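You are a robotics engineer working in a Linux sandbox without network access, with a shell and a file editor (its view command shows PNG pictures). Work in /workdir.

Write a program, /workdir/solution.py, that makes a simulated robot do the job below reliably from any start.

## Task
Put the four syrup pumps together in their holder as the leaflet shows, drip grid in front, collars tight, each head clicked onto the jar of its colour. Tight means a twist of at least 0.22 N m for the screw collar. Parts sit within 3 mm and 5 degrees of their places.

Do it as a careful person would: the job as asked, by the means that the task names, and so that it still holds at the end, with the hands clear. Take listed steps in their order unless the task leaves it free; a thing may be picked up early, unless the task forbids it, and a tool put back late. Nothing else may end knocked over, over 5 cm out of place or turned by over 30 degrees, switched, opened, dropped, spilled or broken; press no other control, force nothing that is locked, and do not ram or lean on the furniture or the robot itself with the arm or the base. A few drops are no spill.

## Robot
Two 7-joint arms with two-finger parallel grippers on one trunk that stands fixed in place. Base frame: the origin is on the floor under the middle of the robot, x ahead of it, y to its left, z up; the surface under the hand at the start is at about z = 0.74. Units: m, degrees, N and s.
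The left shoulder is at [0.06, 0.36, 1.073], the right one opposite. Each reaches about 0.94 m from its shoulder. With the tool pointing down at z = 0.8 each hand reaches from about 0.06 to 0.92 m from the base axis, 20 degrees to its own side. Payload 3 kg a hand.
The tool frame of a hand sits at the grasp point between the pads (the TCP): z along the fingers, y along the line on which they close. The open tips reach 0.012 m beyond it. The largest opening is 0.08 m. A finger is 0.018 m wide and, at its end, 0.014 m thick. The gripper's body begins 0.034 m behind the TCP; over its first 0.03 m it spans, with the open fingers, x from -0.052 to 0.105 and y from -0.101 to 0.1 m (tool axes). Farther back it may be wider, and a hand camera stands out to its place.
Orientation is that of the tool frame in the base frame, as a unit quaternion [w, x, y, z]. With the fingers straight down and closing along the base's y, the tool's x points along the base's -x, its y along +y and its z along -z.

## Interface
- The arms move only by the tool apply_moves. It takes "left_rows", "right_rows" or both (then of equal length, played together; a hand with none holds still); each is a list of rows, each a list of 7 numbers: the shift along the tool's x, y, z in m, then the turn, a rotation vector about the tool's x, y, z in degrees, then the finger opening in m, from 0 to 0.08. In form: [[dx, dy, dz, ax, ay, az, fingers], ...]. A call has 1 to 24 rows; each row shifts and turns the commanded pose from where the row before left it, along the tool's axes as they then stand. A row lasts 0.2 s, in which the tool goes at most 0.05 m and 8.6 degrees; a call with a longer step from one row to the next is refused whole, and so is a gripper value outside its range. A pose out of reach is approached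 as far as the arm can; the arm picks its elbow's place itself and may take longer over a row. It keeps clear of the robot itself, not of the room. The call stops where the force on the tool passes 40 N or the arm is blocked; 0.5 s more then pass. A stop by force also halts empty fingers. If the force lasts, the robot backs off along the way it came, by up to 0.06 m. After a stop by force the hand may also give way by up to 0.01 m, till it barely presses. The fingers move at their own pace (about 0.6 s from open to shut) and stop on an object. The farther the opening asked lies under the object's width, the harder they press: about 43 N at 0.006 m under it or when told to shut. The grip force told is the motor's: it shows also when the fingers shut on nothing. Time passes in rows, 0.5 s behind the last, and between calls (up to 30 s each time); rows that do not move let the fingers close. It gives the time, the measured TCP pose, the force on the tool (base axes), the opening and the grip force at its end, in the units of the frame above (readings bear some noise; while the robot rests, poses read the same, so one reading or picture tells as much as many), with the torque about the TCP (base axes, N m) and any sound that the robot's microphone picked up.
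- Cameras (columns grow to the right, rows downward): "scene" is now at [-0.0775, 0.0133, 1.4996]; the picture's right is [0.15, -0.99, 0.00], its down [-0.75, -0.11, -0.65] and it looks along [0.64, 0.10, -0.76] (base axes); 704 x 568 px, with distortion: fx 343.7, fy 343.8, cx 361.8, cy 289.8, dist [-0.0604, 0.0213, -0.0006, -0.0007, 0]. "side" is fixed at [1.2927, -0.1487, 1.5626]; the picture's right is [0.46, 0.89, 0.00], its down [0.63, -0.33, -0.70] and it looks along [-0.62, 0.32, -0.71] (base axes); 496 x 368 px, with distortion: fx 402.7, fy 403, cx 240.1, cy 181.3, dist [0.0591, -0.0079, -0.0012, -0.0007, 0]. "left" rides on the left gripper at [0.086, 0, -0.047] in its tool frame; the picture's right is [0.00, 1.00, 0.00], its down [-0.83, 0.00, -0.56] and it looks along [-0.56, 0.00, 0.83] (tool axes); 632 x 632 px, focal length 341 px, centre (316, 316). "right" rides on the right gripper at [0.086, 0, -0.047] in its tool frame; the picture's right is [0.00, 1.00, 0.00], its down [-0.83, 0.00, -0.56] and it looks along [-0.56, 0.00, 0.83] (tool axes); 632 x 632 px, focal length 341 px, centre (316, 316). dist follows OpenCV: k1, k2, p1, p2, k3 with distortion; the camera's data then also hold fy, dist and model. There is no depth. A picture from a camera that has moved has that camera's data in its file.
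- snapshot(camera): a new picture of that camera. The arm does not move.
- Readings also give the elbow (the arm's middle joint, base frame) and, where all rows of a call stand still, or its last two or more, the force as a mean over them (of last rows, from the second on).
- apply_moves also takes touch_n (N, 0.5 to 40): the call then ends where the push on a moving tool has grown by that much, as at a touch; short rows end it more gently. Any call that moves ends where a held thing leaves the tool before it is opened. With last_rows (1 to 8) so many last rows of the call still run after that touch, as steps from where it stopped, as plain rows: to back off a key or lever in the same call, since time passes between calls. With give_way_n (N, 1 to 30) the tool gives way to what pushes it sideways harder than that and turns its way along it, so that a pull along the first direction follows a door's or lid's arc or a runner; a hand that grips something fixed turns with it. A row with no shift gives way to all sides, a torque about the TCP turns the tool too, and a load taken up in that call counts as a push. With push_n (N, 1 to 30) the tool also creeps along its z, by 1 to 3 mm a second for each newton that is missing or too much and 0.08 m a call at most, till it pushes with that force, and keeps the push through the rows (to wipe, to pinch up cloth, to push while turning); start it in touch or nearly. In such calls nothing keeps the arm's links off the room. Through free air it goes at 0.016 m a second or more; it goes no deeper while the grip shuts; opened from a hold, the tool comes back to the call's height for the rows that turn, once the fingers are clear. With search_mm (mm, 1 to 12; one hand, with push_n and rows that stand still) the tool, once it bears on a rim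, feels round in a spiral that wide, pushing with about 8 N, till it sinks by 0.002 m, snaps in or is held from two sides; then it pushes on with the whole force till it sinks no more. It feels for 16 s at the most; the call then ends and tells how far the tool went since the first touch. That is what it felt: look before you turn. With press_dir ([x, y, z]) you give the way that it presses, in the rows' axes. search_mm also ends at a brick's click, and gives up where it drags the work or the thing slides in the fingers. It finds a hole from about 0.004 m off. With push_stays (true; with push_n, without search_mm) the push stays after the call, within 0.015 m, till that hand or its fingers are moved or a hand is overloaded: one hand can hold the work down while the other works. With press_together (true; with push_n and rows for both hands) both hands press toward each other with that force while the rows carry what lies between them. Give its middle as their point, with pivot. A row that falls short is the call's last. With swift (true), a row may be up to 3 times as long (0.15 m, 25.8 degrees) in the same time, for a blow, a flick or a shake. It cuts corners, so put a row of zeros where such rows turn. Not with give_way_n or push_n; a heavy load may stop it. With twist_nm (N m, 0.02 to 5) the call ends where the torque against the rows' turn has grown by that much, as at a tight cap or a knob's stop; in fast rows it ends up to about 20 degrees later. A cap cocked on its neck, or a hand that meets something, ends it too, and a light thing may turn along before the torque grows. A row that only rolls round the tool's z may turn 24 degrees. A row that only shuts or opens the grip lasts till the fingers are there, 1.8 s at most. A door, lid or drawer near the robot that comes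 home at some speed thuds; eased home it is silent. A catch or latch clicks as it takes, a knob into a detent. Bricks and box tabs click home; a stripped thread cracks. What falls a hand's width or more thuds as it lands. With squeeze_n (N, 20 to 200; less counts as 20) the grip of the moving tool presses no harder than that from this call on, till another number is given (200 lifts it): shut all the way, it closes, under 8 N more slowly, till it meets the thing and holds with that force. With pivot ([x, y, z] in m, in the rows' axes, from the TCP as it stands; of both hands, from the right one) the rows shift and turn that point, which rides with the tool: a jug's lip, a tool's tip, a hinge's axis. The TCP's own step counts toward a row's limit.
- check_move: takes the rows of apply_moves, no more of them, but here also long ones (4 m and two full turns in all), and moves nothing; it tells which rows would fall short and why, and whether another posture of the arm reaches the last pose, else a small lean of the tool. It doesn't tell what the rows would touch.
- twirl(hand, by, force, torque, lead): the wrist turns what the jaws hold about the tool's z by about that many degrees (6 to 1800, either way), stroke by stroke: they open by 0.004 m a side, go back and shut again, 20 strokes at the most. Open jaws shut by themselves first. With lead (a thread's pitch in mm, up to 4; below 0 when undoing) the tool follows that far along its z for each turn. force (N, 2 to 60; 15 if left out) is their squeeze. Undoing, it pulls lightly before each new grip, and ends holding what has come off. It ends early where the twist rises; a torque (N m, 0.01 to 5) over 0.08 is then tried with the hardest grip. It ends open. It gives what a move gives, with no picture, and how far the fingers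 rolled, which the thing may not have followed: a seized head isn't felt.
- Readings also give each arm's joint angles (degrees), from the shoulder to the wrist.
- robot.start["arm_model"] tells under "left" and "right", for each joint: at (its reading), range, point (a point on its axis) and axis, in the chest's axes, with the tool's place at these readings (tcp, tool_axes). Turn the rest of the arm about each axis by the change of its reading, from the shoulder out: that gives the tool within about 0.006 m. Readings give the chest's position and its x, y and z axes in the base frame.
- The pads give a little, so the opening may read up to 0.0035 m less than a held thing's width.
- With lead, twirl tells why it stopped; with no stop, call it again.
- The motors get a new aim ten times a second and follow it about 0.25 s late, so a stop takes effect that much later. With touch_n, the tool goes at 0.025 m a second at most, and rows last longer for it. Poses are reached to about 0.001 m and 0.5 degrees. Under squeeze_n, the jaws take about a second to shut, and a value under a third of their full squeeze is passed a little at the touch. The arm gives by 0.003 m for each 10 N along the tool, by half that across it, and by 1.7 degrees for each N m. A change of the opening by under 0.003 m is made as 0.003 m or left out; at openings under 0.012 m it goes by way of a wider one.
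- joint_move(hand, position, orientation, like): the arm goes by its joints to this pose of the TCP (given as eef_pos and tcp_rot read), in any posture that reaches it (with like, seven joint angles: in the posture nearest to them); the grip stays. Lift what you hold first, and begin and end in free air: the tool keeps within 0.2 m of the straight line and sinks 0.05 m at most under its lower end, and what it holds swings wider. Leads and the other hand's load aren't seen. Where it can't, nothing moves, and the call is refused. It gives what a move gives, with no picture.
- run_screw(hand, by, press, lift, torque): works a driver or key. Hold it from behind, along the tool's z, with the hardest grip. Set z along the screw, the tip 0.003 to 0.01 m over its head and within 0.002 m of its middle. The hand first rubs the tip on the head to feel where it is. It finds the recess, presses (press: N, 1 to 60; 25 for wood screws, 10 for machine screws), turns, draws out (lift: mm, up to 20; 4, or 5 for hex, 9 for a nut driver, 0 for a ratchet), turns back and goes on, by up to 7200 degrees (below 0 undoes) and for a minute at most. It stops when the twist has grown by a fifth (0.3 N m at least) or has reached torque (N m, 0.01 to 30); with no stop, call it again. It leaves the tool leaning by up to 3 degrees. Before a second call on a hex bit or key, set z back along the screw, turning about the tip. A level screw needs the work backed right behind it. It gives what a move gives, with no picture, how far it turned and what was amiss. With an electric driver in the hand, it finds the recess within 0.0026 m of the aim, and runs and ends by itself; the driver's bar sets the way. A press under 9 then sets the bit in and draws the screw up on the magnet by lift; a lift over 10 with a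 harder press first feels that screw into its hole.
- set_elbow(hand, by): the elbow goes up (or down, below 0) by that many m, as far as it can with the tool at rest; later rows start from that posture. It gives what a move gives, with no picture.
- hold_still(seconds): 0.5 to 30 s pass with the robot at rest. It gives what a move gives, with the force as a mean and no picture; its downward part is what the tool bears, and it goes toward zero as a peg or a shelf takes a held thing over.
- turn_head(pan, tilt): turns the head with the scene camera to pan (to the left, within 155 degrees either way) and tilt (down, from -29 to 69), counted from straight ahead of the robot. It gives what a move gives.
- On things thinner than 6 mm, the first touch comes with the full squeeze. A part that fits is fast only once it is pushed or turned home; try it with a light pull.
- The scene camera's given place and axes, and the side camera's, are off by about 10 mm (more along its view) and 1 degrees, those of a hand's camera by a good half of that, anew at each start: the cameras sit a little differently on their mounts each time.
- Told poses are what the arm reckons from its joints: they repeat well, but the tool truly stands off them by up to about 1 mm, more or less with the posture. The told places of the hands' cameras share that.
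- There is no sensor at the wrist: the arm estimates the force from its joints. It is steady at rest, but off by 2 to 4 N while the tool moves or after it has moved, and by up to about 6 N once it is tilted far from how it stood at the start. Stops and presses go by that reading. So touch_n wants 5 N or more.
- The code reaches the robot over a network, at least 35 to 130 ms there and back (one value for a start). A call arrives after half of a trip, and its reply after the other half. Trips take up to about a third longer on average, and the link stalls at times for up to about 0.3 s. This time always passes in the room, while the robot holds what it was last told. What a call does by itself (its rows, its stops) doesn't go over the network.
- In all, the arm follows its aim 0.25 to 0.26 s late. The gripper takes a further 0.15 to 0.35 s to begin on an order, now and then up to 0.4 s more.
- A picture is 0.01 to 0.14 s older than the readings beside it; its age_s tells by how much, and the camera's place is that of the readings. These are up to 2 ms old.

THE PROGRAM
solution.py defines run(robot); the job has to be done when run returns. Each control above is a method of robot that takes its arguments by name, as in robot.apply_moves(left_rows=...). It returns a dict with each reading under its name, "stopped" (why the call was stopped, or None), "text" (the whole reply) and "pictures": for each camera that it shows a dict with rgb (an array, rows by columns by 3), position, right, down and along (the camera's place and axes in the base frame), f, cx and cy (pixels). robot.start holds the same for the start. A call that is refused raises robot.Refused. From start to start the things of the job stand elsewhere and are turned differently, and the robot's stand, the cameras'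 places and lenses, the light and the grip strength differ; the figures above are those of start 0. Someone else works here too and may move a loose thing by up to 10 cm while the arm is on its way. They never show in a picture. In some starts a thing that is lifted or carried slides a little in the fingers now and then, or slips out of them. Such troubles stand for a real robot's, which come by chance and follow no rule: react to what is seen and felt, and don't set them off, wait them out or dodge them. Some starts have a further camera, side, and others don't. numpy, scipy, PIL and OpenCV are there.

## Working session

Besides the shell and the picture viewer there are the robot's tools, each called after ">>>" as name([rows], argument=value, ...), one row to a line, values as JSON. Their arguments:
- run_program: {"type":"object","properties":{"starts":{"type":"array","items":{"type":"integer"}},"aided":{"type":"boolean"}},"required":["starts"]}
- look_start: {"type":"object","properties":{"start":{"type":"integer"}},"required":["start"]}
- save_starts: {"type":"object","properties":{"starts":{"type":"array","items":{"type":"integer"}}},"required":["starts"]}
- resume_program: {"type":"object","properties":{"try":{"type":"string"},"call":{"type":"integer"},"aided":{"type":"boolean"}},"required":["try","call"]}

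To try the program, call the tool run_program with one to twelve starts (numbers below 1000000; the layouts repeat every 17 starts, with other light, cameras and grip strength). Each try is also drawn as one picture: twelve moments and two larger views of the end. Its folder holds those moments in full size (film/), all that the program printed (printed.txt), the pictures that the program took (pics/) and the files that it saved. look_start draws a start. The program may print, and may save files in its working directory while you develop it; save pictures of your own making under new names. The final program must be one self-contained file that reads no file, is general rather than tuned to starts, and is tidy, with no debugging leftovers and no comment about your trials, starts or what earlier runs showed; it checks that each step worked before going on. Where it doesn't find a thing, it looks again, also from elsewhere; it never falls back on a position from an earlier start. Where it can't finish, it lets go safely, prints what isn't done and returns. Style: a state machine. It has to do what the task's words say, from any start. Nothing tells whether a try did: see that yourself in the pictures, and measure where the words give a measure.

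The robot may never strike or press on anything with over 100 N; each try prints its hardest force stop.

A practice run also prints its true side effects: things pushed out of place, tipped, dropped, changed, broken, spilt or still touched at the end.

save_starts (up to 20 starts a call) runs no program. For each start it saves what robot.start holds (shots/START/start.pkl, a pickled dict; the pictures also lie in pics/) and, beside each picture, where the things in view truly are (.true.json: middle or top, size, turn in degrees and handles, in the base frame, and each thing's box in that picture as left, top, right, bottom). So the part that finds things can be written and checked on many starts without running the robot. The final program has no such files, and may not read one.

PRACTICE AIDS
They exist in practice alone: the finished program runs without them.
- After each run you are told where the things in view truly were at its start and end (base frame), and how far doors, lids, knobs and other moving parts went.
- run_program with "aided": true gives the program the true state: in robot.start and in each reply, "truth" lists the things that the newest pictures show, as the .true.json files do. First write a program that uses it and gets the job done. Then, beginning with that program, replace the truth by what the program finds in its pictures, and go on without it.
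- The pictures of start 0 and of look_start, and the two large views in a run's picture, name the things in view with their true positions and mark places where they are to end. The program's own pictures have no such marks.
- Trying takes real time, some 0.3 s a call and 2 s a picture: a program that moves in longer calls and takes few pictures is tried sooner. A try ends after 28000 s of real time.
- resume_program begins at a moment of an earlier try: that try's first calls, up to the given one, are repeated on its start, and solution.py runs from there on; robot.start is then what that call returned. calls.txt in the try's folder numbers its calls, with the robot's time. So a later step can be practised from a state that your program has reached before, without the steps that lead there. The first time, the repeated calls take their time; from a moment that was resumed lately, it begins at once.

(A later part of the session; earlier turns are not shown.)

```bash
cd /workdir; wc -l src/*; cat src/a_geometry.py
```

```text
  259 src/a_geometry.py
  189 src/b_vision.py
   61 src/c_calib.py
  202 src/d_search.py
  387 src/e_plan.py
 1098 total
"""Assembles four syrup pumps in their holder, in the order of the leaflet.

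The hand cameras are calibrated on a survey of the table.  Every thing is found by fitting its
outline to the pictures.  A planner chooses hand, grasp and way from these poses, and a state
machine (class Job) fits one part after the other and checks each before it goes on.
Units are m, N and degrees.  A pose is a 4 x 4 matrix, in the base frame unless said otherwise.
"""
import bisect
import copy
import enum
import functools
import itertools
import math
from dataclasses import dataclass, replace

import cv2
import numpy as np
from scipy import ndimage
from scipy.optimize import least_squares
from scipy.spatial import ConvexHull, KDTree
from scipy.spatial.transform import Rotation

HANDS = ("left", "right")
FLAVOURS = ("red", "yellow", "green", "purple")  # the pockets from left to right, seen from the front
TABLE_Z = 0.74
X, Y, Z = np.eye(3)


# ---------------------------------------------------------------- poses

def make_pose(position=(0, 0, 0), rotation=np.eye(3)):
    pose = np.eye(4)
    pose[:3, :3], pose[:3, 3] = rotation, position
    return pose


def shift(x=0.0, y=0.0, z=0.0):
    return make_pose((x, y, z))


def turn(axis, degrees):
    return make_pose(rotation=Rotation.from_rotvec(unit(axis) * math.radians(degrees)).as_matrix())


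def twist(values):
    """The pose for a shift and a rotation vector in radians."""
    return make_pose(values[:3], Rotation.from_rotvec(values[3:]).as_matrix())


def inverse(pose):
    return make_pose(-pose[:3, 3] @ pose[:3, :3], pose[:3, :3].T)


def apply(pose, points):
    return np.asarray(points) @ pose[:3, :3].T + pose[:3, 3]


def unit(vectors):
    vectors = np.asarray(vectors, float)
    return vectors / np.maximum(np.linalg.norm(vectors, axis=-1, keepdims=True), 1e-12)


def distance(a, b):
    return float(np.linalg.norm(a[:3, 3] - b[:3, 3]))


def angle(a, b):
    cosine = (np.trace(a[:3, :3].T @ b[:3, :3]) - 1) / 2
    return math.degrees(math.acos(np.clip(cosine, -1, 1)))


def lean(pose):
    """How far the pose's z axis leans from straight up."""
    return math.degrees(math.acos(np.clip(pose[2, 2], -1, 1)))


def heading(vector):
    return math.degrees(math.atan2(vector[1], vector[0]))


def blend(a, b, shares):
    """Poses on the straight way from a to b."""
    shares = np.asarray(shares, float)[:, None]
    rotation = Rotation.from_matrix(a[:3, :3].T @ b[:3, :3]).as_rotvec()
    poses = np.tile(np.eye(4), (len(shares), 1, 1))
    poses[:, :3, :3] = a[:3, :3] @ Rotation.from_rotvec(shares * rotation).as_matrix()
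    poses[:, :3, 3] = a[:3, 3] + shares * (b[:3, 3] - a[:3, 3])
    return poses


def downward(position, yaw=0.0, pitch=0.0):
    """A tool pose with the fingers down.  At yaw 0 the camera is on the robot's side and a
    positive pitch points the fingers ahead."""
    return make_pose(position) @ turn(Z, yaw) @ turn(Y, 180 - pitch)


# ---------------------------------------------------------------- shapes

class Solid:
    """A convex piece.  Only pieces with a colour are looked for in pictures."""

    def __init__(self, corners, colour=None):
        self.corners, self.colour = np.array(corners, float), colour
        self.low, self.high = self.corners.min(0), self.corners.max(0)
        size = np.linalg.norm(self.high - self.low)
        hull = ConvexHull(self.corners)
        self.planes = np.unique(hull.equations.round(6), axis=0)
        self.edges = self._sample_edges(hull, np.clip(size / 50, 0.002, 0.008))
        self.cloud = self._sample_faces(hull, np.clip(size / 50, 0.004, 0.010))

    @staticmethod
    def _sample_edges(hull, spacing):
        """Rows of point, direction and the normals of the two faces that meet there."""
        rows, normals = [], hull.equations[:, :3]
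        for face, neighbours in enumerate(hull.neighbors):
            for corner, other in enumerate(neighbours):
                if other > face and normals[face] @ normals[other] < 0.9999:
                    a, b = hull.points[np.delete(hull.simplices[face], corner)]
                    count = max(1, round(np.linalg.norm(b - a) / spacing))
                    rows += [(a + (b - a) * (k + 0.5) / count, unit(b - a), normals[face], normals[other])
                             for k in range(count)]
        return np.array(rows)

    @staticmethod
    def _sample_faces(hull, spacing):
        points = [hull.points]
        for triangle in hull.points[hull.simplices]:
            count = math.ceil(np.linalg.norm(triangle - np.roll(triangle, 1, 0), axis=1).max() / spacing * 1.5)
            i, j = np.triu_indices(count + 1)
            points.append(np.c_[i, j - i, count - j] / count @ triangle)
        points = np.vstack(points)
        first = np.unique(np.round(points / spacing), axis=0, return_index=True)[1]
        return points[np.union1d(first, np.arange(len(hull.points)))]

    def depth(self, points):
        """About how far the points lie inside; below 0 outside."""
        return -(points @ self.planes[:, :3].T + self.planes[:, 3]).max(1)

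    def entry(self, eye, points):
        """Where the rays from the eye (0) through the points (1) enter; infinite if they miss."""
        rate = (points - eye) @ self.planes[:, :3].T
        cross = -(self.planes[:, :3] @ eye + self.planes[:, 3]) / np.where(abs(rate) < 1e-12, 1e-12, rate)
        enter = np.where(rate < 0, cross, 0).max(1)
        return np.where(enter < np.where(rate >= 0, cross, np.inf).min(1), enter, np.inf)


def box(xs, ys, zs, colour=None):
    return Solid(list(itertools.product(xs, ys, zs)), colour)


def lathe(profile, colour=None):
    """A round piece about z, from pairs of height and radius."""
    angles = np.radians(np.arange(0, 360, 15))
    return Solid([(r * 1.004 * math.cos(a), r * 1.004 * math.sin(a), z) for z, r in profile for a in angles], colour)


class Shape:
    """A union of solids, with probe points that tell it from its surroundings."""

    def __init__(self, *solids):
        self.solids = solids
        self.corners = np.vstack([solid.corners for solid in solids])
        self.cloud = np.vstack([solid.cloud for solid in solids])
        self.middle = (self.corners.min(0) + self.corners.max(0)) / 2
        self.radius = np.linalg.norm(self.corners - self.middle, axis=1).max()

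    def depth(self, points):
        return np.max([solid.depth(points) for solid in self.solids], axis=0)


# The holder's origin is on the table under the middle of the pockets; its x points to the front.
POCKETS = dict(zip(FLAVOURS, (-0.135, -0.045, 0.045, 0.135)))
FLOOR, BLOCK_TOP, TRAY_MIDDLE = 0.004, 0.032, 0.071
JAR_HALF, JAR_TOP = 0.028, 0.104
GRID_TOP, COLLAR_TOP, HEAD_TOP, STEM_TOP = 0.020, 0.019, 0.028, 0.061


def holder_shape():
    half = 0.029
    ribs = [-0.18, *(y + side * half for y in POCKETS.values() for side in (-1, 1)), 0.18]
    return Shape(
        box((-0.037, 0.101), (-0.18, 0.18), (0, FLOOR)),
        box((-0.037, -half), (-0.18, 0.18), (0, BLOCK_TOP)), box((half, 0.043), (-0.18, 0.18), (0, BLOCK_TOP)),
        *(box((-half, half), ribs[k:k + 2], (0, BLOCK_TOP)) for k in range(0, len(ribs), 2)),
        box((0.097, 0.101), (-0.18, 0.18), (0, 0.012)),
        *(box((0.043, 0.097), (side * 0.166, side * 0.18), (0, 0.012)) for side in (-1, 1)),
        *(box((-0.01, 0.01), (side * 0.18, side * 0.2), (0, 0.007)) for side in (-1, 1)),
        *(box((0.0295, 0.042), (y - half, y + half), (BLOCK_TOP, BLOCK_TOP + 0.0003), colour)
          for colour, y in POCKETS.items()))


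def jar_shape(colour):
    a, b = JAR_HALF, JAR_HALF - 0.0028
    rings = [(b, b, 0), (a, b, 0.0028), (b, a, 0.0028), (a, b, 0.085), (b, a, 0.085), (b, b, 0.088)]
    corners = [(i * x, j * y, z) for x, y, z in rings for i in (-1, 1) for j in (-1, 1)]
    return Shape(Solid(corners, colour), lathe([(0.088, 0.0155), (JAR_TOP, 0.0155)], colour))


def head_shape(colour):
    return Shape(lathe([(0, 0.016), (0.025, 0.016), (HEAD_TOP, 0.013)], colour),
                 box((0.014, 0.0595), (-0.0042, 0.0042), (0.0165, 0.0245), colour),
                 box((0.052, 0.0595), (-0.004, 0.004), (0.010, 0.017), colour))


# Origins: a pump body's in the middle of its chamber, with z toward the stem; the leaflet's in
# the middle of its lower edge; all others' in the middle of their foot.
SHAPES = {
    "holder": holder_shape(),
    "stand": Shape(box((-0.065, 0.065), (-0.065, 0.065), (0, 0.098), "blue")),
    "leaflet": Shape(Solid([(x, y, z) for y in (-0.21, 0.21) for x, z in ((0, 0.003), (-0.15, 0.263), (-0.153, 0.26))],
                           "white"),
                     Solid([(x, y, z) for y in (-0.205, 0.205) for x, z in ((-0.004, 0), (-0.15, 0.25), (-0.16, 0))])),
    "grid": Shape(Solid([(i * x, j * y, z) for i in (-1, 1) for j in (-1, 1) for x, y, z in
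                         ((0.025, 0.165, 0), (0.025, 0.165, 0.018), (0.023, 0.163, GRID_TOP))], "black")),
    "collar": Shape(lathe([(0, 0.022), (0.0175, 0.022), (COLLAR_TOP, 0.0205)], "black")),
    "body": Shape(lathe([(-0.027, 0.004), (-0.015, 0.011), (0.015, 0.011)], "white"),
                  lathe([(-0.0765, 0.003), (-0.074, 0.004), (-0.027, 0.004)], "white"),
                  lathe([(0.015, 0.016), (0.018, 0.016)], "white"), lathe([(0.018, 0.009), (0.033, 0.009)], "white"),
                  lathe([(0.033, 0.0057), (STEM_TOP, 0.0057)], "metal")),
    "open pads": Shape(*(box((-0.0095, 0.0083), (side * 0.0403, side * 0.0496), (-0.0041, 0.0112), "black")
                         for side in (-1, 1))),
    **{f"{colour} jar": jar_shape(colour) for colour in FLAVOURS},
    **{f"{colour} head": head_shape(colour) for colour in FLAVOURS},
}


@dataclass(eq=False)
class Thing:
    name: str
    pose: np.ndarray = None  # None while its place is not known

    @property
    def shape(self):
        return SHAPES[self.name]

    @property
    def kind(self):
        return self.name.split()[-1]

    @property
    def middle(self):
        return apply(self.pose, self.shape.middle)


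# Boxes in the tool frame, as their lowest and highest corners.
HAND_BOXES = [((-0.023, -0.102, -0.100), (0.023, 0.102, -0.034)),  # palm
              ((-0.027, -0.102, -0.100), (0.027, 0.102, -0.060)),
              ((-0.053, -0.019, -0.100), (-0.023, 0.019, -0.045)),  # plug
              ((0.070, -0.017, -0.095), (0.109, 0.017, -0.044)),  # camera
              ((0.023, -0.017, -0.104), (0.080, 0.017, -0.070)),  # camera bracket
              ((-0.046, -0.046, -0.210), (0.046, 0.046, -0.100)),  # last link
              ((-0.030, -0.095, -0.155), (0.030, 0.095, -0.100))]


def finger_boxes(opening):
    steps = ((0.009, 0.015, 0.004, 0.012), (0.009, 0.018, -0.008, 0.004), (0.0105, 0.022, -0.022, -0.008),
             (0.0105, 0.0265, -0.036, -0.022))  # half width, thickness, top, bottom
    return [((-half, near, top), (half, near + thick, bottom))
            for half, thick, top, bottom in steps for near in (opening / 2, -opening / 2 - thick)]
```

```bash
cd /workdir; cat src/b_vision.py src/c_calib.py
```

```text
# ---------------------------------------------------------------- pictures

HUES = {"red": (358, 14, 0.42), "yellow": (46, 13, 0.68), "green": (132, 28, 0.33), "purple": (268, 26, 0.33),
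        "blue": (219, 17, 0.5)}  # middle and half width of the hue, least saturation
LABELS = ("unseen", "other", "wood", "black", "white", *HUES)


def ramp(values, middle, width):
    return np.clip((values - middle) / width + 0.5, 0, 1)


def likeness(hsv, colour):
    """How well pixels agree with a colour, from 0 to 1."""
    hue, saturation, value = np.moveaxis(hsv, -1, 0)
    if colour in HUES:
        middle, width, least = HUES[colour]
        return (ramp(-abs((hue - middle + 180) % 360 - 180), -width, 8) * ramp(saturation, least, 0.14)
                * ramp(value, 0.1, 0.06))
    if colour == "wood":
        return ramp(-abs(hue - 30), -14, 6) * ramp(-abs(saturation - 0.47), -0.22, 0.08) * ramp(value, 0.13, 0.06)
    neutral = ramp(-saturation * value / (value + 0.08), -0.24, 0.12)
    return neutral * {"black": ramp(-value, -0.27, 0.14), "white": ramp(value, 0.33, 0.16), "metal": 1.0}[colour]


class View:
    """One picture of a hand camera."""

    def __init__(self, picture, hand, tool, opening, mounts):
        self.rgb = cv2.GaussianBlur(picture["rgb"], (0, 0), 0.6)
        self.hand, self.tool, self.opening, self.mounts = hand, tool, opening, mounts
        axes = np.array([picture["right"], picture["down"], picture["along"]]).T
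        self.told = make_pose(picture["position"], Rotation.from_matrix(axes).as_matrix())
        self.focal, self.centre = picture["f"], np.array([picture["cx"], picture["cy"]]) - 0.5
        self.update()

    def update(self):
        """Takes up the calibration and masks out the hand itself."""
        self.pose = self.told @ self.mounts.get(self.hand, np.eye(4))
        border = 5 if self.hand in self.mounts else 35
        self.free = np.ones(self.rgb.shape[:2], np.uint8)
        for low, high in finger_boxes(self.opening) + HAND_BOXES[:1]:
            self.paint(self.free, apply(self.tool, list(itertools.product(*zip(low, high)))), 0)
        self.free = cv2.erode(self.free, np.ones((2 * border + 1, 2 * border + 1), np.uint8))

    def project(self, points):
        local = (points - self.pose[:3, 3]) @ self.pose[:3, :3]
        depth = np.maximum(local[..., 2], 1e-3)
        return local[..., :2] / depth[..., None] * self.focal + self.centre, depth

    def paint(self, image, points, value):
        pixels, depth = self.project(points)
        if (depth > 0.01).sum() > 2:
            cv2.fillConvexPoly(image, cv2.convexHull(pixels[depth > 0.01].round().astype(np.int32)), value)

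    def read(self, image, points):
        """The image's values where the points appear; 0 outside the picture."""
        pixels, depth = self.project(points)
        column, row = np.moveaxis(np.rint(pixels).astype(np.int32), -1, 0)
        inside = (depth > 0.02) & (column >= 0) & (column < image.shape[1]) & (row >= 0) & (row < image.shape[0])
        return image[row * inside, column * inside] * inside

    def flatten(self, image, corner, size):
        """The image's values on a level grid of cells that begins at the corner."""
        lens = np.array([[self.focal, 0, self.centre[0]], [0, self.focal, self.centre[1]], [0, 0, 1]])
        mapping = lens @ self.pose[:3, :3].T @ np.c_[CELL * Y, CELL * X, corner - self.pose[:3, 3]]
        ahead = mapping[2, 0] * np.arange(size[1]) + mapping[2, 1] * np.arange(size[0])[:, None] + mapping[2, 2] > 0.02
        return cv2.warpPerspective(image, mapping, size[::-1], flags=cv2.INTER_NEAREST | cv2.WARP_INVERSE_MAP) * ahead

    def labels(self, known):
        """Each pixel's place in LABELS.  White on the leaflet or a jar tells nothing, and on the
        holder only what is lighter than its grey counts as white."""
        hsv = cv2.cvtColor(self.rgb.astype(np.float32) / 255, cv2.COLOR_RGB2HSV)
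        scores = [np.full(hsv.shape[:2], 0.45, np.float32)] + [likeness(hsv, colour) for colour in LABELS[2:]]
        labels = (np.argmax(scores, axis=0) + 1).astype(np.uint8) * self.free
        white = labels == LABELS.index("white")
        for thing in known:
            if thing.kind in ("leaflet", "jar", "holder"):
                covered = np.zeros_like(labels)
                self.paint(covered, apply(thing.pose, thing.shape.cloud), 1)
                covered = white & (covered > 0)
                if thing.kind != "holder":
                    labels[covered] = LABELS.index("unseen")
                elif covered.any():
                    grey = np.median(hsv[covered, 2])
                    labels[covered & (hsv[..., 2] < 1.15 * grey)] = LABELS.index("other" if grey < 0.65 else "unseen")
        return labels


# ---------------------------------------------------------------- outlines

def outline(view, thing, pose, others):
    """The points of a thing's outline that the view should show: place, direction and colour."""
    eye = apply(inverse(pose), view.pose[:3, 3])
    edges, colours = [np.zeros((0, 4, 3))], []
    for solid in thing.shape.solids:
        if solid.colour:
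            facing = np.einsum("nkj,nj->nk", solid.edges[:, 2:], eye - solid.edges[:, 0]) > 0
            edge = solid.edges[facing[:, 0] != facing[:, 1]]
            edge = edge[view.read(view.free, apply(pose, edge[:, 0])) > 0]
            beside = edge[:, 0] + 0.001 * unit(edge[:, 2] + edge[:, 3])
            for other in thing.shape.solids:
                if other is not solid and other.colour and len(edge):
                    clear = np.isinf(other.entry(eye, beside))
                    edge, beside = edge[clear], beside[clear]
            edges.append(edge)
            colours += [solid.colour] * len(edge)
    edge, colours = np.vstack(edges), np.array(colours)
    points = apply(pose, edge[:, 0])
    outward = unit(np.cross(edge[:, 1], edge[:, 0] - eye))
    outward *= np.sign(np.sum(outward * (edge[:, 2] + edge[:, 3]), axis=1))[:, None]
    shown = ~hidden(view, points, others)
    return points[shown], outward[shown] @ pose[:3, :3].T, colours[shown]


def hidden(view, points, things):
    """Which points lie behind one of the things."""
    behind, eye = np.zeros(len(points), bool), view.pose[:3, 3]
    rays = unit(points - eye)
    for thing in things:
        near = np.linalg.norm(np.cross(rays, thing.middle - eye), axis=1) < thing.shape.radius
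        if near.any():
            local = inverse(thing.pose)
            start, ends = apply(local, eye), apply(local, points[near])
            reach = 1 - 0.004 / np.linalg.norm(ends - start, axis=1)
            behind[near] |= np.any([solid.entry(start, ends) < reach for solid in thing.shape.solids], axis=0)
    return behind


def find_edges(view, points, outward, colours, span):
    """Looks across the outline for the edge of its colour, up to span away.  Gives how far out it
    lies, in m, how clear it is, from 0 to 1, and the size of a pixel there."""
    pixels, depth = view.project(points)
    across = unit((outward @ view.pose[:3, :3])[:, :2])
    pixel = 0.001 / np.maximum(np.sum((view.project(points + 0.001 * outward)[0] - pixels) * across, axis=1), 0.05)
    reach = np.clip(span / pixel, 2.5, 45)
    steps = np.arange(-math.ceil(reach.max()) - 3, math.ceil(reach.max()) + 4)
    where = (pixels[:, None] + steps[:, None] * across[:, None]).astype(np.float32)
    rgb = cv2.remap(view.rgb, where, None, cv2.INTER_LINEAR, borderMode=cv2.BORDER_REPLICATE).astype(np.float32) / 255
    free = cv2.remap(view.free, where, None, cv2.INTER_NEAREST)
    hsv = cv2.cvtColor(rgb, cv2.COLOR_RGB2HSV)
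    like = np.zeros(free.shape)
    for colour in set(colours):
        like[colours == colour] = likeness(hsv[colours == colour], colour)
    slope = np.linalg.norm(rgb[:, 2:] - rgb[:, :-2], axis=2)
    before, here, after = slope[:, 1:-3], slope[:, 2:-2], slope[:, 3:-1]
    inside = np.maximum(like[:, :-6], like[:, 1:-5])
    outside = np.minimum(like[:, 5:-1], like[:, 6:])
    clarity = here / (here + 0.04) * inside * (1 - 0.5 * outside) * free[:, 3:-3] * (here >= np.maximum(before, after))
    far = abs(steps[3:-3]) / reach[:, None]
    best = np.arange(len(points)), (clarity * (1 - 0.3 * far ** 2) * (far <= 1)).argmax(1)
    between = 0.5 * (after - before)[best] / np.maximum((2 * here - before - after)[best], 1e-4)
    return (steps[3:-3][best[1]] + between.clip(-0.5, 0.5)) * pixel, (clarity * (far <= 1))[best], pixel


@dataclass
class Fit:
    pose: np.ndarray
    quality: float  # the share of the outline in view that is really there
    count: int  # the points of the outline in view


def fit_outline(thing, pose, views, others, freedom, spans=(0.008, 0.005, 0.003, 0.002), frame=None):
    """Moves a pose till the thing's outline lies on the edges in the views.  freedom says how
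    far it may go along and about the axes of frame (the base's, at the thing), in m and degrees."""
    frame = make_pose(apply(pose, thing.shape.middle)) if frame is None else frame
    scale = np.r_[freedom[:3], np.radians(freedom[3:])]
    start, change = inverse(frame) @ pose, np.zeros(6)
    for span in spans:
        pose = frame @ twist(change * scale) @ start
        rows = []
        for view in views:
            points, outward, colours = outline(view, thing, pose, others)
            if len(points):
                lever = np.cross(points - apply(frame, change[:3] * scale[:3]), outward)
                rates = np.c_[outward @ frame[:3, :3], lever @ frame[:3, :3]] * scale
                rows.append(np.c_[rates, np.transpose(find_edges(view, points, outward, colours, span))])
        if not rows:
            return Fit(pose, 0.0, 0)
        rates, (offset, clarity, pixel) = np.vstack(rows)[:, :6], np.vstack(rows)[:, 6:].T
        noise, step = np.hypot(0.0004, 0.7 * pixel), np.zeros(6)
        for width in (span / 2, span / 4, span / 8, 0, 0):
            miss = offset - rates @ step
            weight = 0.1 * clarity / noise ** 2 / (1 + (miss / np.maximum(noise, width)) ** 2)
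            step = np.linalg.solve((rates.T * weight) @ rates + np.eye(6), (rates.T * weight) @ offset - change)
        change += step
    found = (abs(offset - rates @ step) < 1.8 * noise) * ramp(clarity, 0.25, 0.3)
    return Fit(frame @ twist(change * scale) @ start, float(found.mean()), len(found))


# ---------------------------------------------------------------- calibration

def match_features(views):
    """Rows of two views' numbers and of the rays, in their cameras' axes, to a feature in both."""
    sift, features, rows = cv2.SIFT_create(2000, contrastThreshold=0.015), [], [np.zeros((0, 8))]
    for number, view in enumerate(views):
        keys, marks = sift.detectAndCompute(cv2.cvtColor(view.rgb, cv2.COLOR_RGB2GRAY), view.free)
        if len(keys) > 10:
            rays = np.c_[(np.array([key.pt for key in keys]) - 0.25 - view.centre) / view.focal, np.ones(len(keys))]
            features.append((number, rays, np.sqrt(marks / np.maximum(marks.sum(1, keepdims=True), 1))))
    for (i, rays_i, marks_i), (j, rays_j, marks_j) in itertools.combinations(features, 2):
        gaps = 1 - marks_i @ marks_j.T
        partner, (best, second) = gaps.argmin(1), np.partition(gaps, 1, axis=1)[:, :2].T
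        good = (gaps.argmin(0)[partner] == np.arange(len(partner))) & (best < 0.64 * second)
        rows.append(np.c_[np.tile((i, j), (good.sum(), 1)), rays_i[good], rays_j[partner[good]]])
    return np.vstack(rows)


def sight_pads(views):
    """Where a camera has its hand's grasp point, in its own axes, from the open finger pads."""
    view = copy.copy(views[0])
    view.rgb = np.median([other.rgb for other in views], axis=0).astype(np.uint8)
    view.free = np.ones_like(view.free)
    fit = fit_outline(Thing("open pads"), view.tool, [view], [], (0.005,) * 3 + (0,) * 3, (0.004, 0.002, 0.001, 0.001))
    return apply(inverse(view.pose), fit.pose[:3, 3]) if fit.quality > 0.6 else None


def calibrate(views, mounts):
    """Finds how the hand cameras sit on their mounts: rays to the same feature must meet, and the
    finger pads must appear where they are.  Gives the rays' typical miss in pixels."""
    told, sides = np.array([view.told for view in views]), [HANDS.index(view.hand) for view in views]
    own = {hand: [view for view in views if view.hand == hand] for hand in HANDS}

    def misses(values, pairs):
        poses = told @ np.array([twist(values[:6]), twist(values[6:])])[sides]
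        first, second = poses[pairs[:, 0].astype(int)], poses[pairs[:, 1].astype(int)]
        a = np.einsum("nij,nj->ni", first[:, :3, :3], pairs[:, 2:5])
        b = np.einsum("nij,nj->ni", second[:, :3, :3], pairs[:, 5:])
        base, normal = second[:, :3, 3] - first[:, :3, 3], np.cross(a, b)
        size = np.maximum(np.linalg.norm(normal, axis=1), 1e-9)
        depths = np.array([np.sum(np.cross(base, ray) * normal, axis=1) / size ** 2 for ray in (a, b)])
        return np.sum(base * normal, axis=1) / size / np.maximum(np.hypot(*depths), 1e-3) * views[0].focal, depths

    def residuals(values, pairs, pads, width):
        miss = misses(values, pairs)[0] / width
        off = [apply(own[hand][0].told @ twist(mount), pads[hand]) - own[hand][0].tool[:3, 3]
               for hand, mount in zip(HANDS, values.reshape(2, 6)) if pads.get(hand) is not None]
        return np.r_[np.sign(miss) * np.sqrt(np.log1p(miss ** 2)), values / 0.01, np.ravel(off) / 5e-5]

    pairs, values, pads = match_features(views), np.zeros(12), {}
    miss, depths = misses(values, pairs)
    pairs = pairs[(abs(miss) < 25) & (depths.min(0) > 0.1) & (depths.max(0) < 1.2)]
    for width in (5.0, 1.5, 0.7):
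        values = least_squares(residuals, values, x_scale=0.01, args=(pairs, pads, width)).x
        mounts.update(zip(HANDS, (twist(values[:6]), twist(values[6:]))))
        for view in views:
            view.update()
        pads = {hand: sight_pads(own[hand]) for hand in HANDS} if width < 2 else {}
    return float(np.median(abs(misses(values, pairs)[0]))) if len(pairs) > 100 else math.inf
```

```bash
cd /workdir; cat src/d_search.py
```

```text
# ---------------------------------------------------------------- finding things

CELL = 0.004
LYING = make_pose((0, 0, 0.0133)) @ turn(Y, 83)  # a pump body rests on its tube's tip and its flange
ANCHORS = {"holder": (0.036, POCKETS["red"], BLOCK_TOP), "leaflet": (-0.003, 0, 0.008), "stand": (0, 0, 0.09),
           "grid": (0, 0, 0.01), "jar": (0, 0, 0.074), "body": (0, 0, 0), "collar": (0, 0, 0.01),
           "head": (0, 0, 0.014)}  # a point of each kind that is sure to show its colour


def probes(thing):
    """Points of a thing, by colour, that should show that colour, and points round it that should not."""
    if thing.kind == "holder":
        return {colour: (np.array([(0.036, y + dy, BLOCK_TOP) for dy in np.arange(-0.026, 0.027, 0.0065)]),
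                         np.array([(0.036 + dx, y + dy, BLOCK_TOP) for dx, dy in
                                   ((0, -0.035), (0, 0.035), (0.012, -0.02), (0.012, 0), (0.012, 0.02))]))
                for colour, y in POCKETS.items()}
    if thing.kind == "leaflet":
        def rim(inset):
            along = [(y, inset) for y in np.arange(-0.2, 0.21, 0.02)]
            along += [(side * (0.21 - inset), up) for side in (-1, 1) for up in np.arange(0.01, 0.16, 0.015)]
            return np.array([(-0.5 * up if up > 0 else -up, y, max(0.003 + 0.866 * up, 0.002)) for y, up in along])
        return {"white": (rim(0.006), rim(-0.01))}
    solids = [solid for solid in thing.shape.solids if solid.colour in LABELS]
    chance = np.random.default_rng(0)
    skin = np.vstack([chance.choice(part, 300) for solid in solids for part in (solid.cloud, solid.corners)])
    points = skin + chance.uniform(-0.012, 0.012, skin.shape)
    depth = thing.shape.depth(points)
    inside, outside = points[depth > 0.0015], points[(depth < -0.005) & (depth > -0.012)]
    return {solids[0].colour: tuple(chance.permutation(part)[:110] for part in (inside, outside))}


def rests(kind, tumbled):
    """The ways in which a kind of thing may lie on the table, at every heading."""
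    ways = {"body": [LYING]}.get(kind, [np.eye(4)])
    if tumbled:
        ways = ways + {"jar": [shift(z=JAR_HALF) @ turn(Y, 90)], "grid": [shift(z=0.025) @ turn(Y, 90)],
                       "collar": [shift(z=0.022) @ turn(Y, 90)],
                       "head": [shift(z=HEAD_TOP) @ turn(X, 180), *(shift(z=0.016) @ turn(X, a) for a in (90, -90))]
                       }.get(kind, [])
    step = {"holder": 2, "grid": 3, "leaflet": 3, "stand": 5, "body": 5}.get(kind, 10)
    return [turn(Z, yaw) @ way for way in ways for yaw in range(0, 360, step)
            if yaw < {"collar": 1, "jar": 90, "stand": 90, "grid": 180}.get(kind, 360) or lean(way) > 1]


def attitudes(kind):
    """Every way in which a kind of thing may be turned."""
    step = 8 if kind == "body" else 22
    rolls = {"jar": range(0, 90, step), "head": range(0, 360, step), "grid": range(0, 180, step)}.get(kind, [0])
    return [turn(Z, yaw) @ turn(Y, tilt) @ turn(Z, roll) for tilt in range(0, 181, step) for roll in rolls
            for yaw in np.arange(0, 360, step / max(math.sin(math.radians(tilt)), 0.01))]


class Volume:
    """Cells of the space over the table, with the number of views that see each colour there."""

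    def __init__(self, views, low, high, known):
        self.corner = np.array([*low, TABLE_Z + CELL / 2])
        self.size = tuple(np.ceil((np.array([*high, TABLE_Z + 0.18]) - self.corner) / CELL).astype(int))
        counts = np.zeros((len(LABELS), *self.size), np.uint8)
        for view in views:
            labels = view.labels(known)
            for level in range(self.size[2]):
                seen = view.flatten(labels, self.corner + level * CELL * Z, self.size[:2])
                counts[..., level] += seen == np.arange(len(LABELS))[:, None, None]
        self.counts = dict(zip(LABELS, counts))
        self.seen = len(views) - self.counts["unseen"]
        self.filled, self.taken = np.zeros((2, *self.size), bool)  # by known things; by them or off the table
        for thing in known:
            self.take(thing)

    def take(self, thing):
        """Marks the cells that a thing fills."""
        corners = (apply(thing.pose, thing.shape.corners) - self.corner) / CELL
        low, high = (np.clip(end, 0, self.size).astype(int) for end in (corners.min(0) - 1, corners.max(0) + 2))
        cells = np.indices(high - low).reshape(3, -1).T + low
        inside = thing.shape.depth(apply(inverse(thing.pose), self.corner + CELL * cells)) > -0.002
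        self.filled[tuple(cells[inside].T)] = self.taken[tuple(cells[inside].T)] = True

    def table_outline(self):
        """The edge of the largest stretch of wood, as a polygon."""
        wood = ndimage.binary_opening(self.counts["wood"][..., 0] > 0.6 * self.seen[..., 0], iterations=4)
        stretches = ndimage.label(wood)[0]
        cells = np.argwhere(stretches == np.bincount(stretches[wood], minlength=1).argmax())
        return cv2.convexHull((self.corner[:2] + CELL * cells).astype(np.float32))

    def keep_within(self, polygon):
        inside = np.zeros(self.size[:2], np.uint8)
        cv2.fillConvexPoly(inside, np.rint((polygon - self.corner[:2]) / CELL).astype(np.int32)[..., ::-1].copy(), 1)
        self.taken[~ndimage.binary_erosion(inside, iterations=6, border_value=1)] = True

    def share(self, colour, labelled):
        """Wood behind a cell proves it empty; anything else may only have stood in the way."""
        own, wood = self.counts[colour].astype(np.float32), self.counts["wood"]
        rest = self.seen - own - wood - np.float32(0.8 * labelled) * self.counts["white"]
        return (255 * own / (own + np.float32(1.5) * wood + 0.5 * rest + 0.4) * ~self.taken).astype(np.uint8)

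    def anchors(self, thing, share, height):
        """The cells that show a thing's colour best; with no height given, those that stand out
        most from their surroundings and are near something to lie on."""
        strength = ndimage.uniform_filter(share, 2 if thing.kind in ("holder", "leaflet") else 3).astype(np.float32)
        if height is None:
            around, room = (ndimage.uniform_filter(grid.astype(np.float32), (25, 25, 1)) for grid in (share, ~self.taken))
            ground = np.maximum.accumulate(self.filled * np.arange(self.size[2], dtype=np.int8), axis=2)
            above = CELL * (np.arange(self.size[2], dtype=np.int8) - ndimage.maximum_filter(ground, (9, 9, 1)))
            strength -= around / (room + 0.01) + 900 * np.maximum(above.astype(np.float32) - 0.03, 0)
            strength *= strength > 0.85 * ndimage.maximum_filter(strength, 5)
        else:
            strength *= np.arange(self.size[2]) == int(height / CELL)
        cells = np.argwhere(strength > 50)
        return cells[np.argsort(strength[tuple(cells.T)])[-(4000 if height is None else 8000):]]

    def search(self, thing, ways, resting, most):
        """The different poses at which the cells agree best with a thing."""
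        marks = probes(thing)
        shares = {colour: self.share(colour, thing.kind == "jar") for colour in marks}
        colour, anchor = next(iter(marks)), np.array(ANCHORS[thing.kind])
        turns = np.array(ways)[:, :3, :3].transpose(0, 2, 1)
        groups = [(key, sign, np.rint((points - anchor) @ turns / CELL).astype(int))
                  for key in marks for sign, points in zip((1, -1), marks[key])]
        border = np.max([abs(offsets).max((0, 1)) for _, _, offsets in groups], axis=0)
        padded = {key: np.pad(share, np.c_[border, border]) for key, share in shares.items()}
        strides, found = np.array(padded[colour].strides), []
        heights = np.array([round(apply(way, anchor)[2], 4) * resting for way in ways])
        for height in set(heights):
            cells = self.anchors(thing, shares[colour], height if resting else None)
            index, numbers = (cells + border) @ strides, np.flatnonzero(heights == height)
            scores = np.array([sum(sign * padded[key].ravel()[index[:, None] + offsets[number] @ strides].mean(1)
                                   for key, sign, offsets in groups) for number in numbers]) / (255 * len(marks))
            for cell, score, number in zip(cells, scores.max(0), numbers[scores.argmax(0)]):
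                place, rotation = self.corner + CELL * cell, ways[number][:3, :3]
                place[2] = TABLE_Z + height if resting else place[2]
                found.append((score, make_pose(place - rotation @ anchor, rotation)))
        best, places = [], np.zeros((0, 3))
        for score, pose in sorted(found, key=lambda entry: -entry[0]):
            if score < 0.12 or len(best) == most:
                break
            if (np.linalg.norm(places - pose[:3, 3], axis=1) > (0.025 if thing.kind in ("body", "collar") else 0.012)).all():
                best.append(pose)
                places = np.vstack([places, pose[:3, 3]])
        return best


def freedom(thing, pose):
    """How a fit may move a thing: only over the table where it stands on it, else in every way."""
    if thing.kind != "body" and lean(pose) < 3 and abs(pose[2, 3] - TABLE_Z) < 0.002:
        return 0.01, 0.01, 0, 0, 0, 10 * (thing.kind != "collar")
    return 0.01, 0.01, 0.01, 10, 10, 10


def look_alikes(thing):
    """Changes of a thing's pose that leave much of its outline where it is."""
    if thing.kind == "body":
        return ([shift(z=along) @ turn(X, flip) for along in np.arange(-0.03, 0.031, 0.01) for flip in (0, 180)]
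                + [shift(z=end) @ turn(axis, 5) @ shift(z=-end) for end in (-0.07, 0.05) for axis in (X, Y, -X, -Y)])
    return [turn(Z, yaw) for yaw in {"head": range(0, 360, 12), "jar": range(0, 90, 15)}.get(thing.kind, [0])]


def refine(thing, pose, views, known):
    """The best fit at a rough pose or at a pose that looks like it."""
    spans, free = (0.008, 0.005, 0.003, 0.002), freedom(thing, pose)
    wide = (0.02, 0.012) if thing.kind in ("leaflet", "grid", "jar") else ()
    best = fit_outline(thing, pose, views, known, free, wide + spans)
    for _ in range(4):
        if not (0.3 < best.quality < 0.75 or thing.kind == "head"):
            break
        tries = [fit_outline(thing, best.pose @ change, views, known, free, spans[1:2]) for change in look_alikes(thing)]
        fit = fit_outline(thing, max(tries, key=quality_of).pose, views, known, free, spans[1:])
        best, gain = max(best, fit, key=quality_of), fit.quality - best.quality
        if gain < 0.02:
            break
    return best


def quality_of(fit):
    return fit.quality


def overlap(a, b):
    """How deep two things would lie in each other."""
    if np.linalg.norm(a.middle - b.middle) > a.shape.radius + b.shape.radius:
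        return -math.inf
    return max(two.shape.depth(apply(inverse(two.pose) @ one.pose, np.vstack([one.shape.cloud, one.shape.middle]))).max()
               for one, two in ((a, b), (b, a)))


def find(volume, name, wanted, views, known, tumbled=False):
    """Up to so many things of a name, none in the place of another."""
    thing, found = Thing(name), []
    anyhow = thing.kind == "body" or tumbled == "anyhow"
    poses = volume.search(thing, attitudes(thing.kind) if anyhow else rests(thing.kind, tumbled), not anyhow, 6 * wanted)
    fits = []
    for pose in poses:
        sure = [Thing(name, fit.pose) for fit in fits if fit.quality > 0.75]
        if len(sure) < wanted and all(overlap(Thing(name, pose), other) < 0.003 for other in sure):
            fits.append(refine(thing, pose, views, known))
    for fit in sorted(fits, key=quality_of, reverse=True):
        thing = Thing(name, fit.pose)
        if len(found) < wanted and all(overlap(thing, other) < 0.003 for other in [Thing(name, f.pose) for f in found]):
            found.append(fit)
    return found
```

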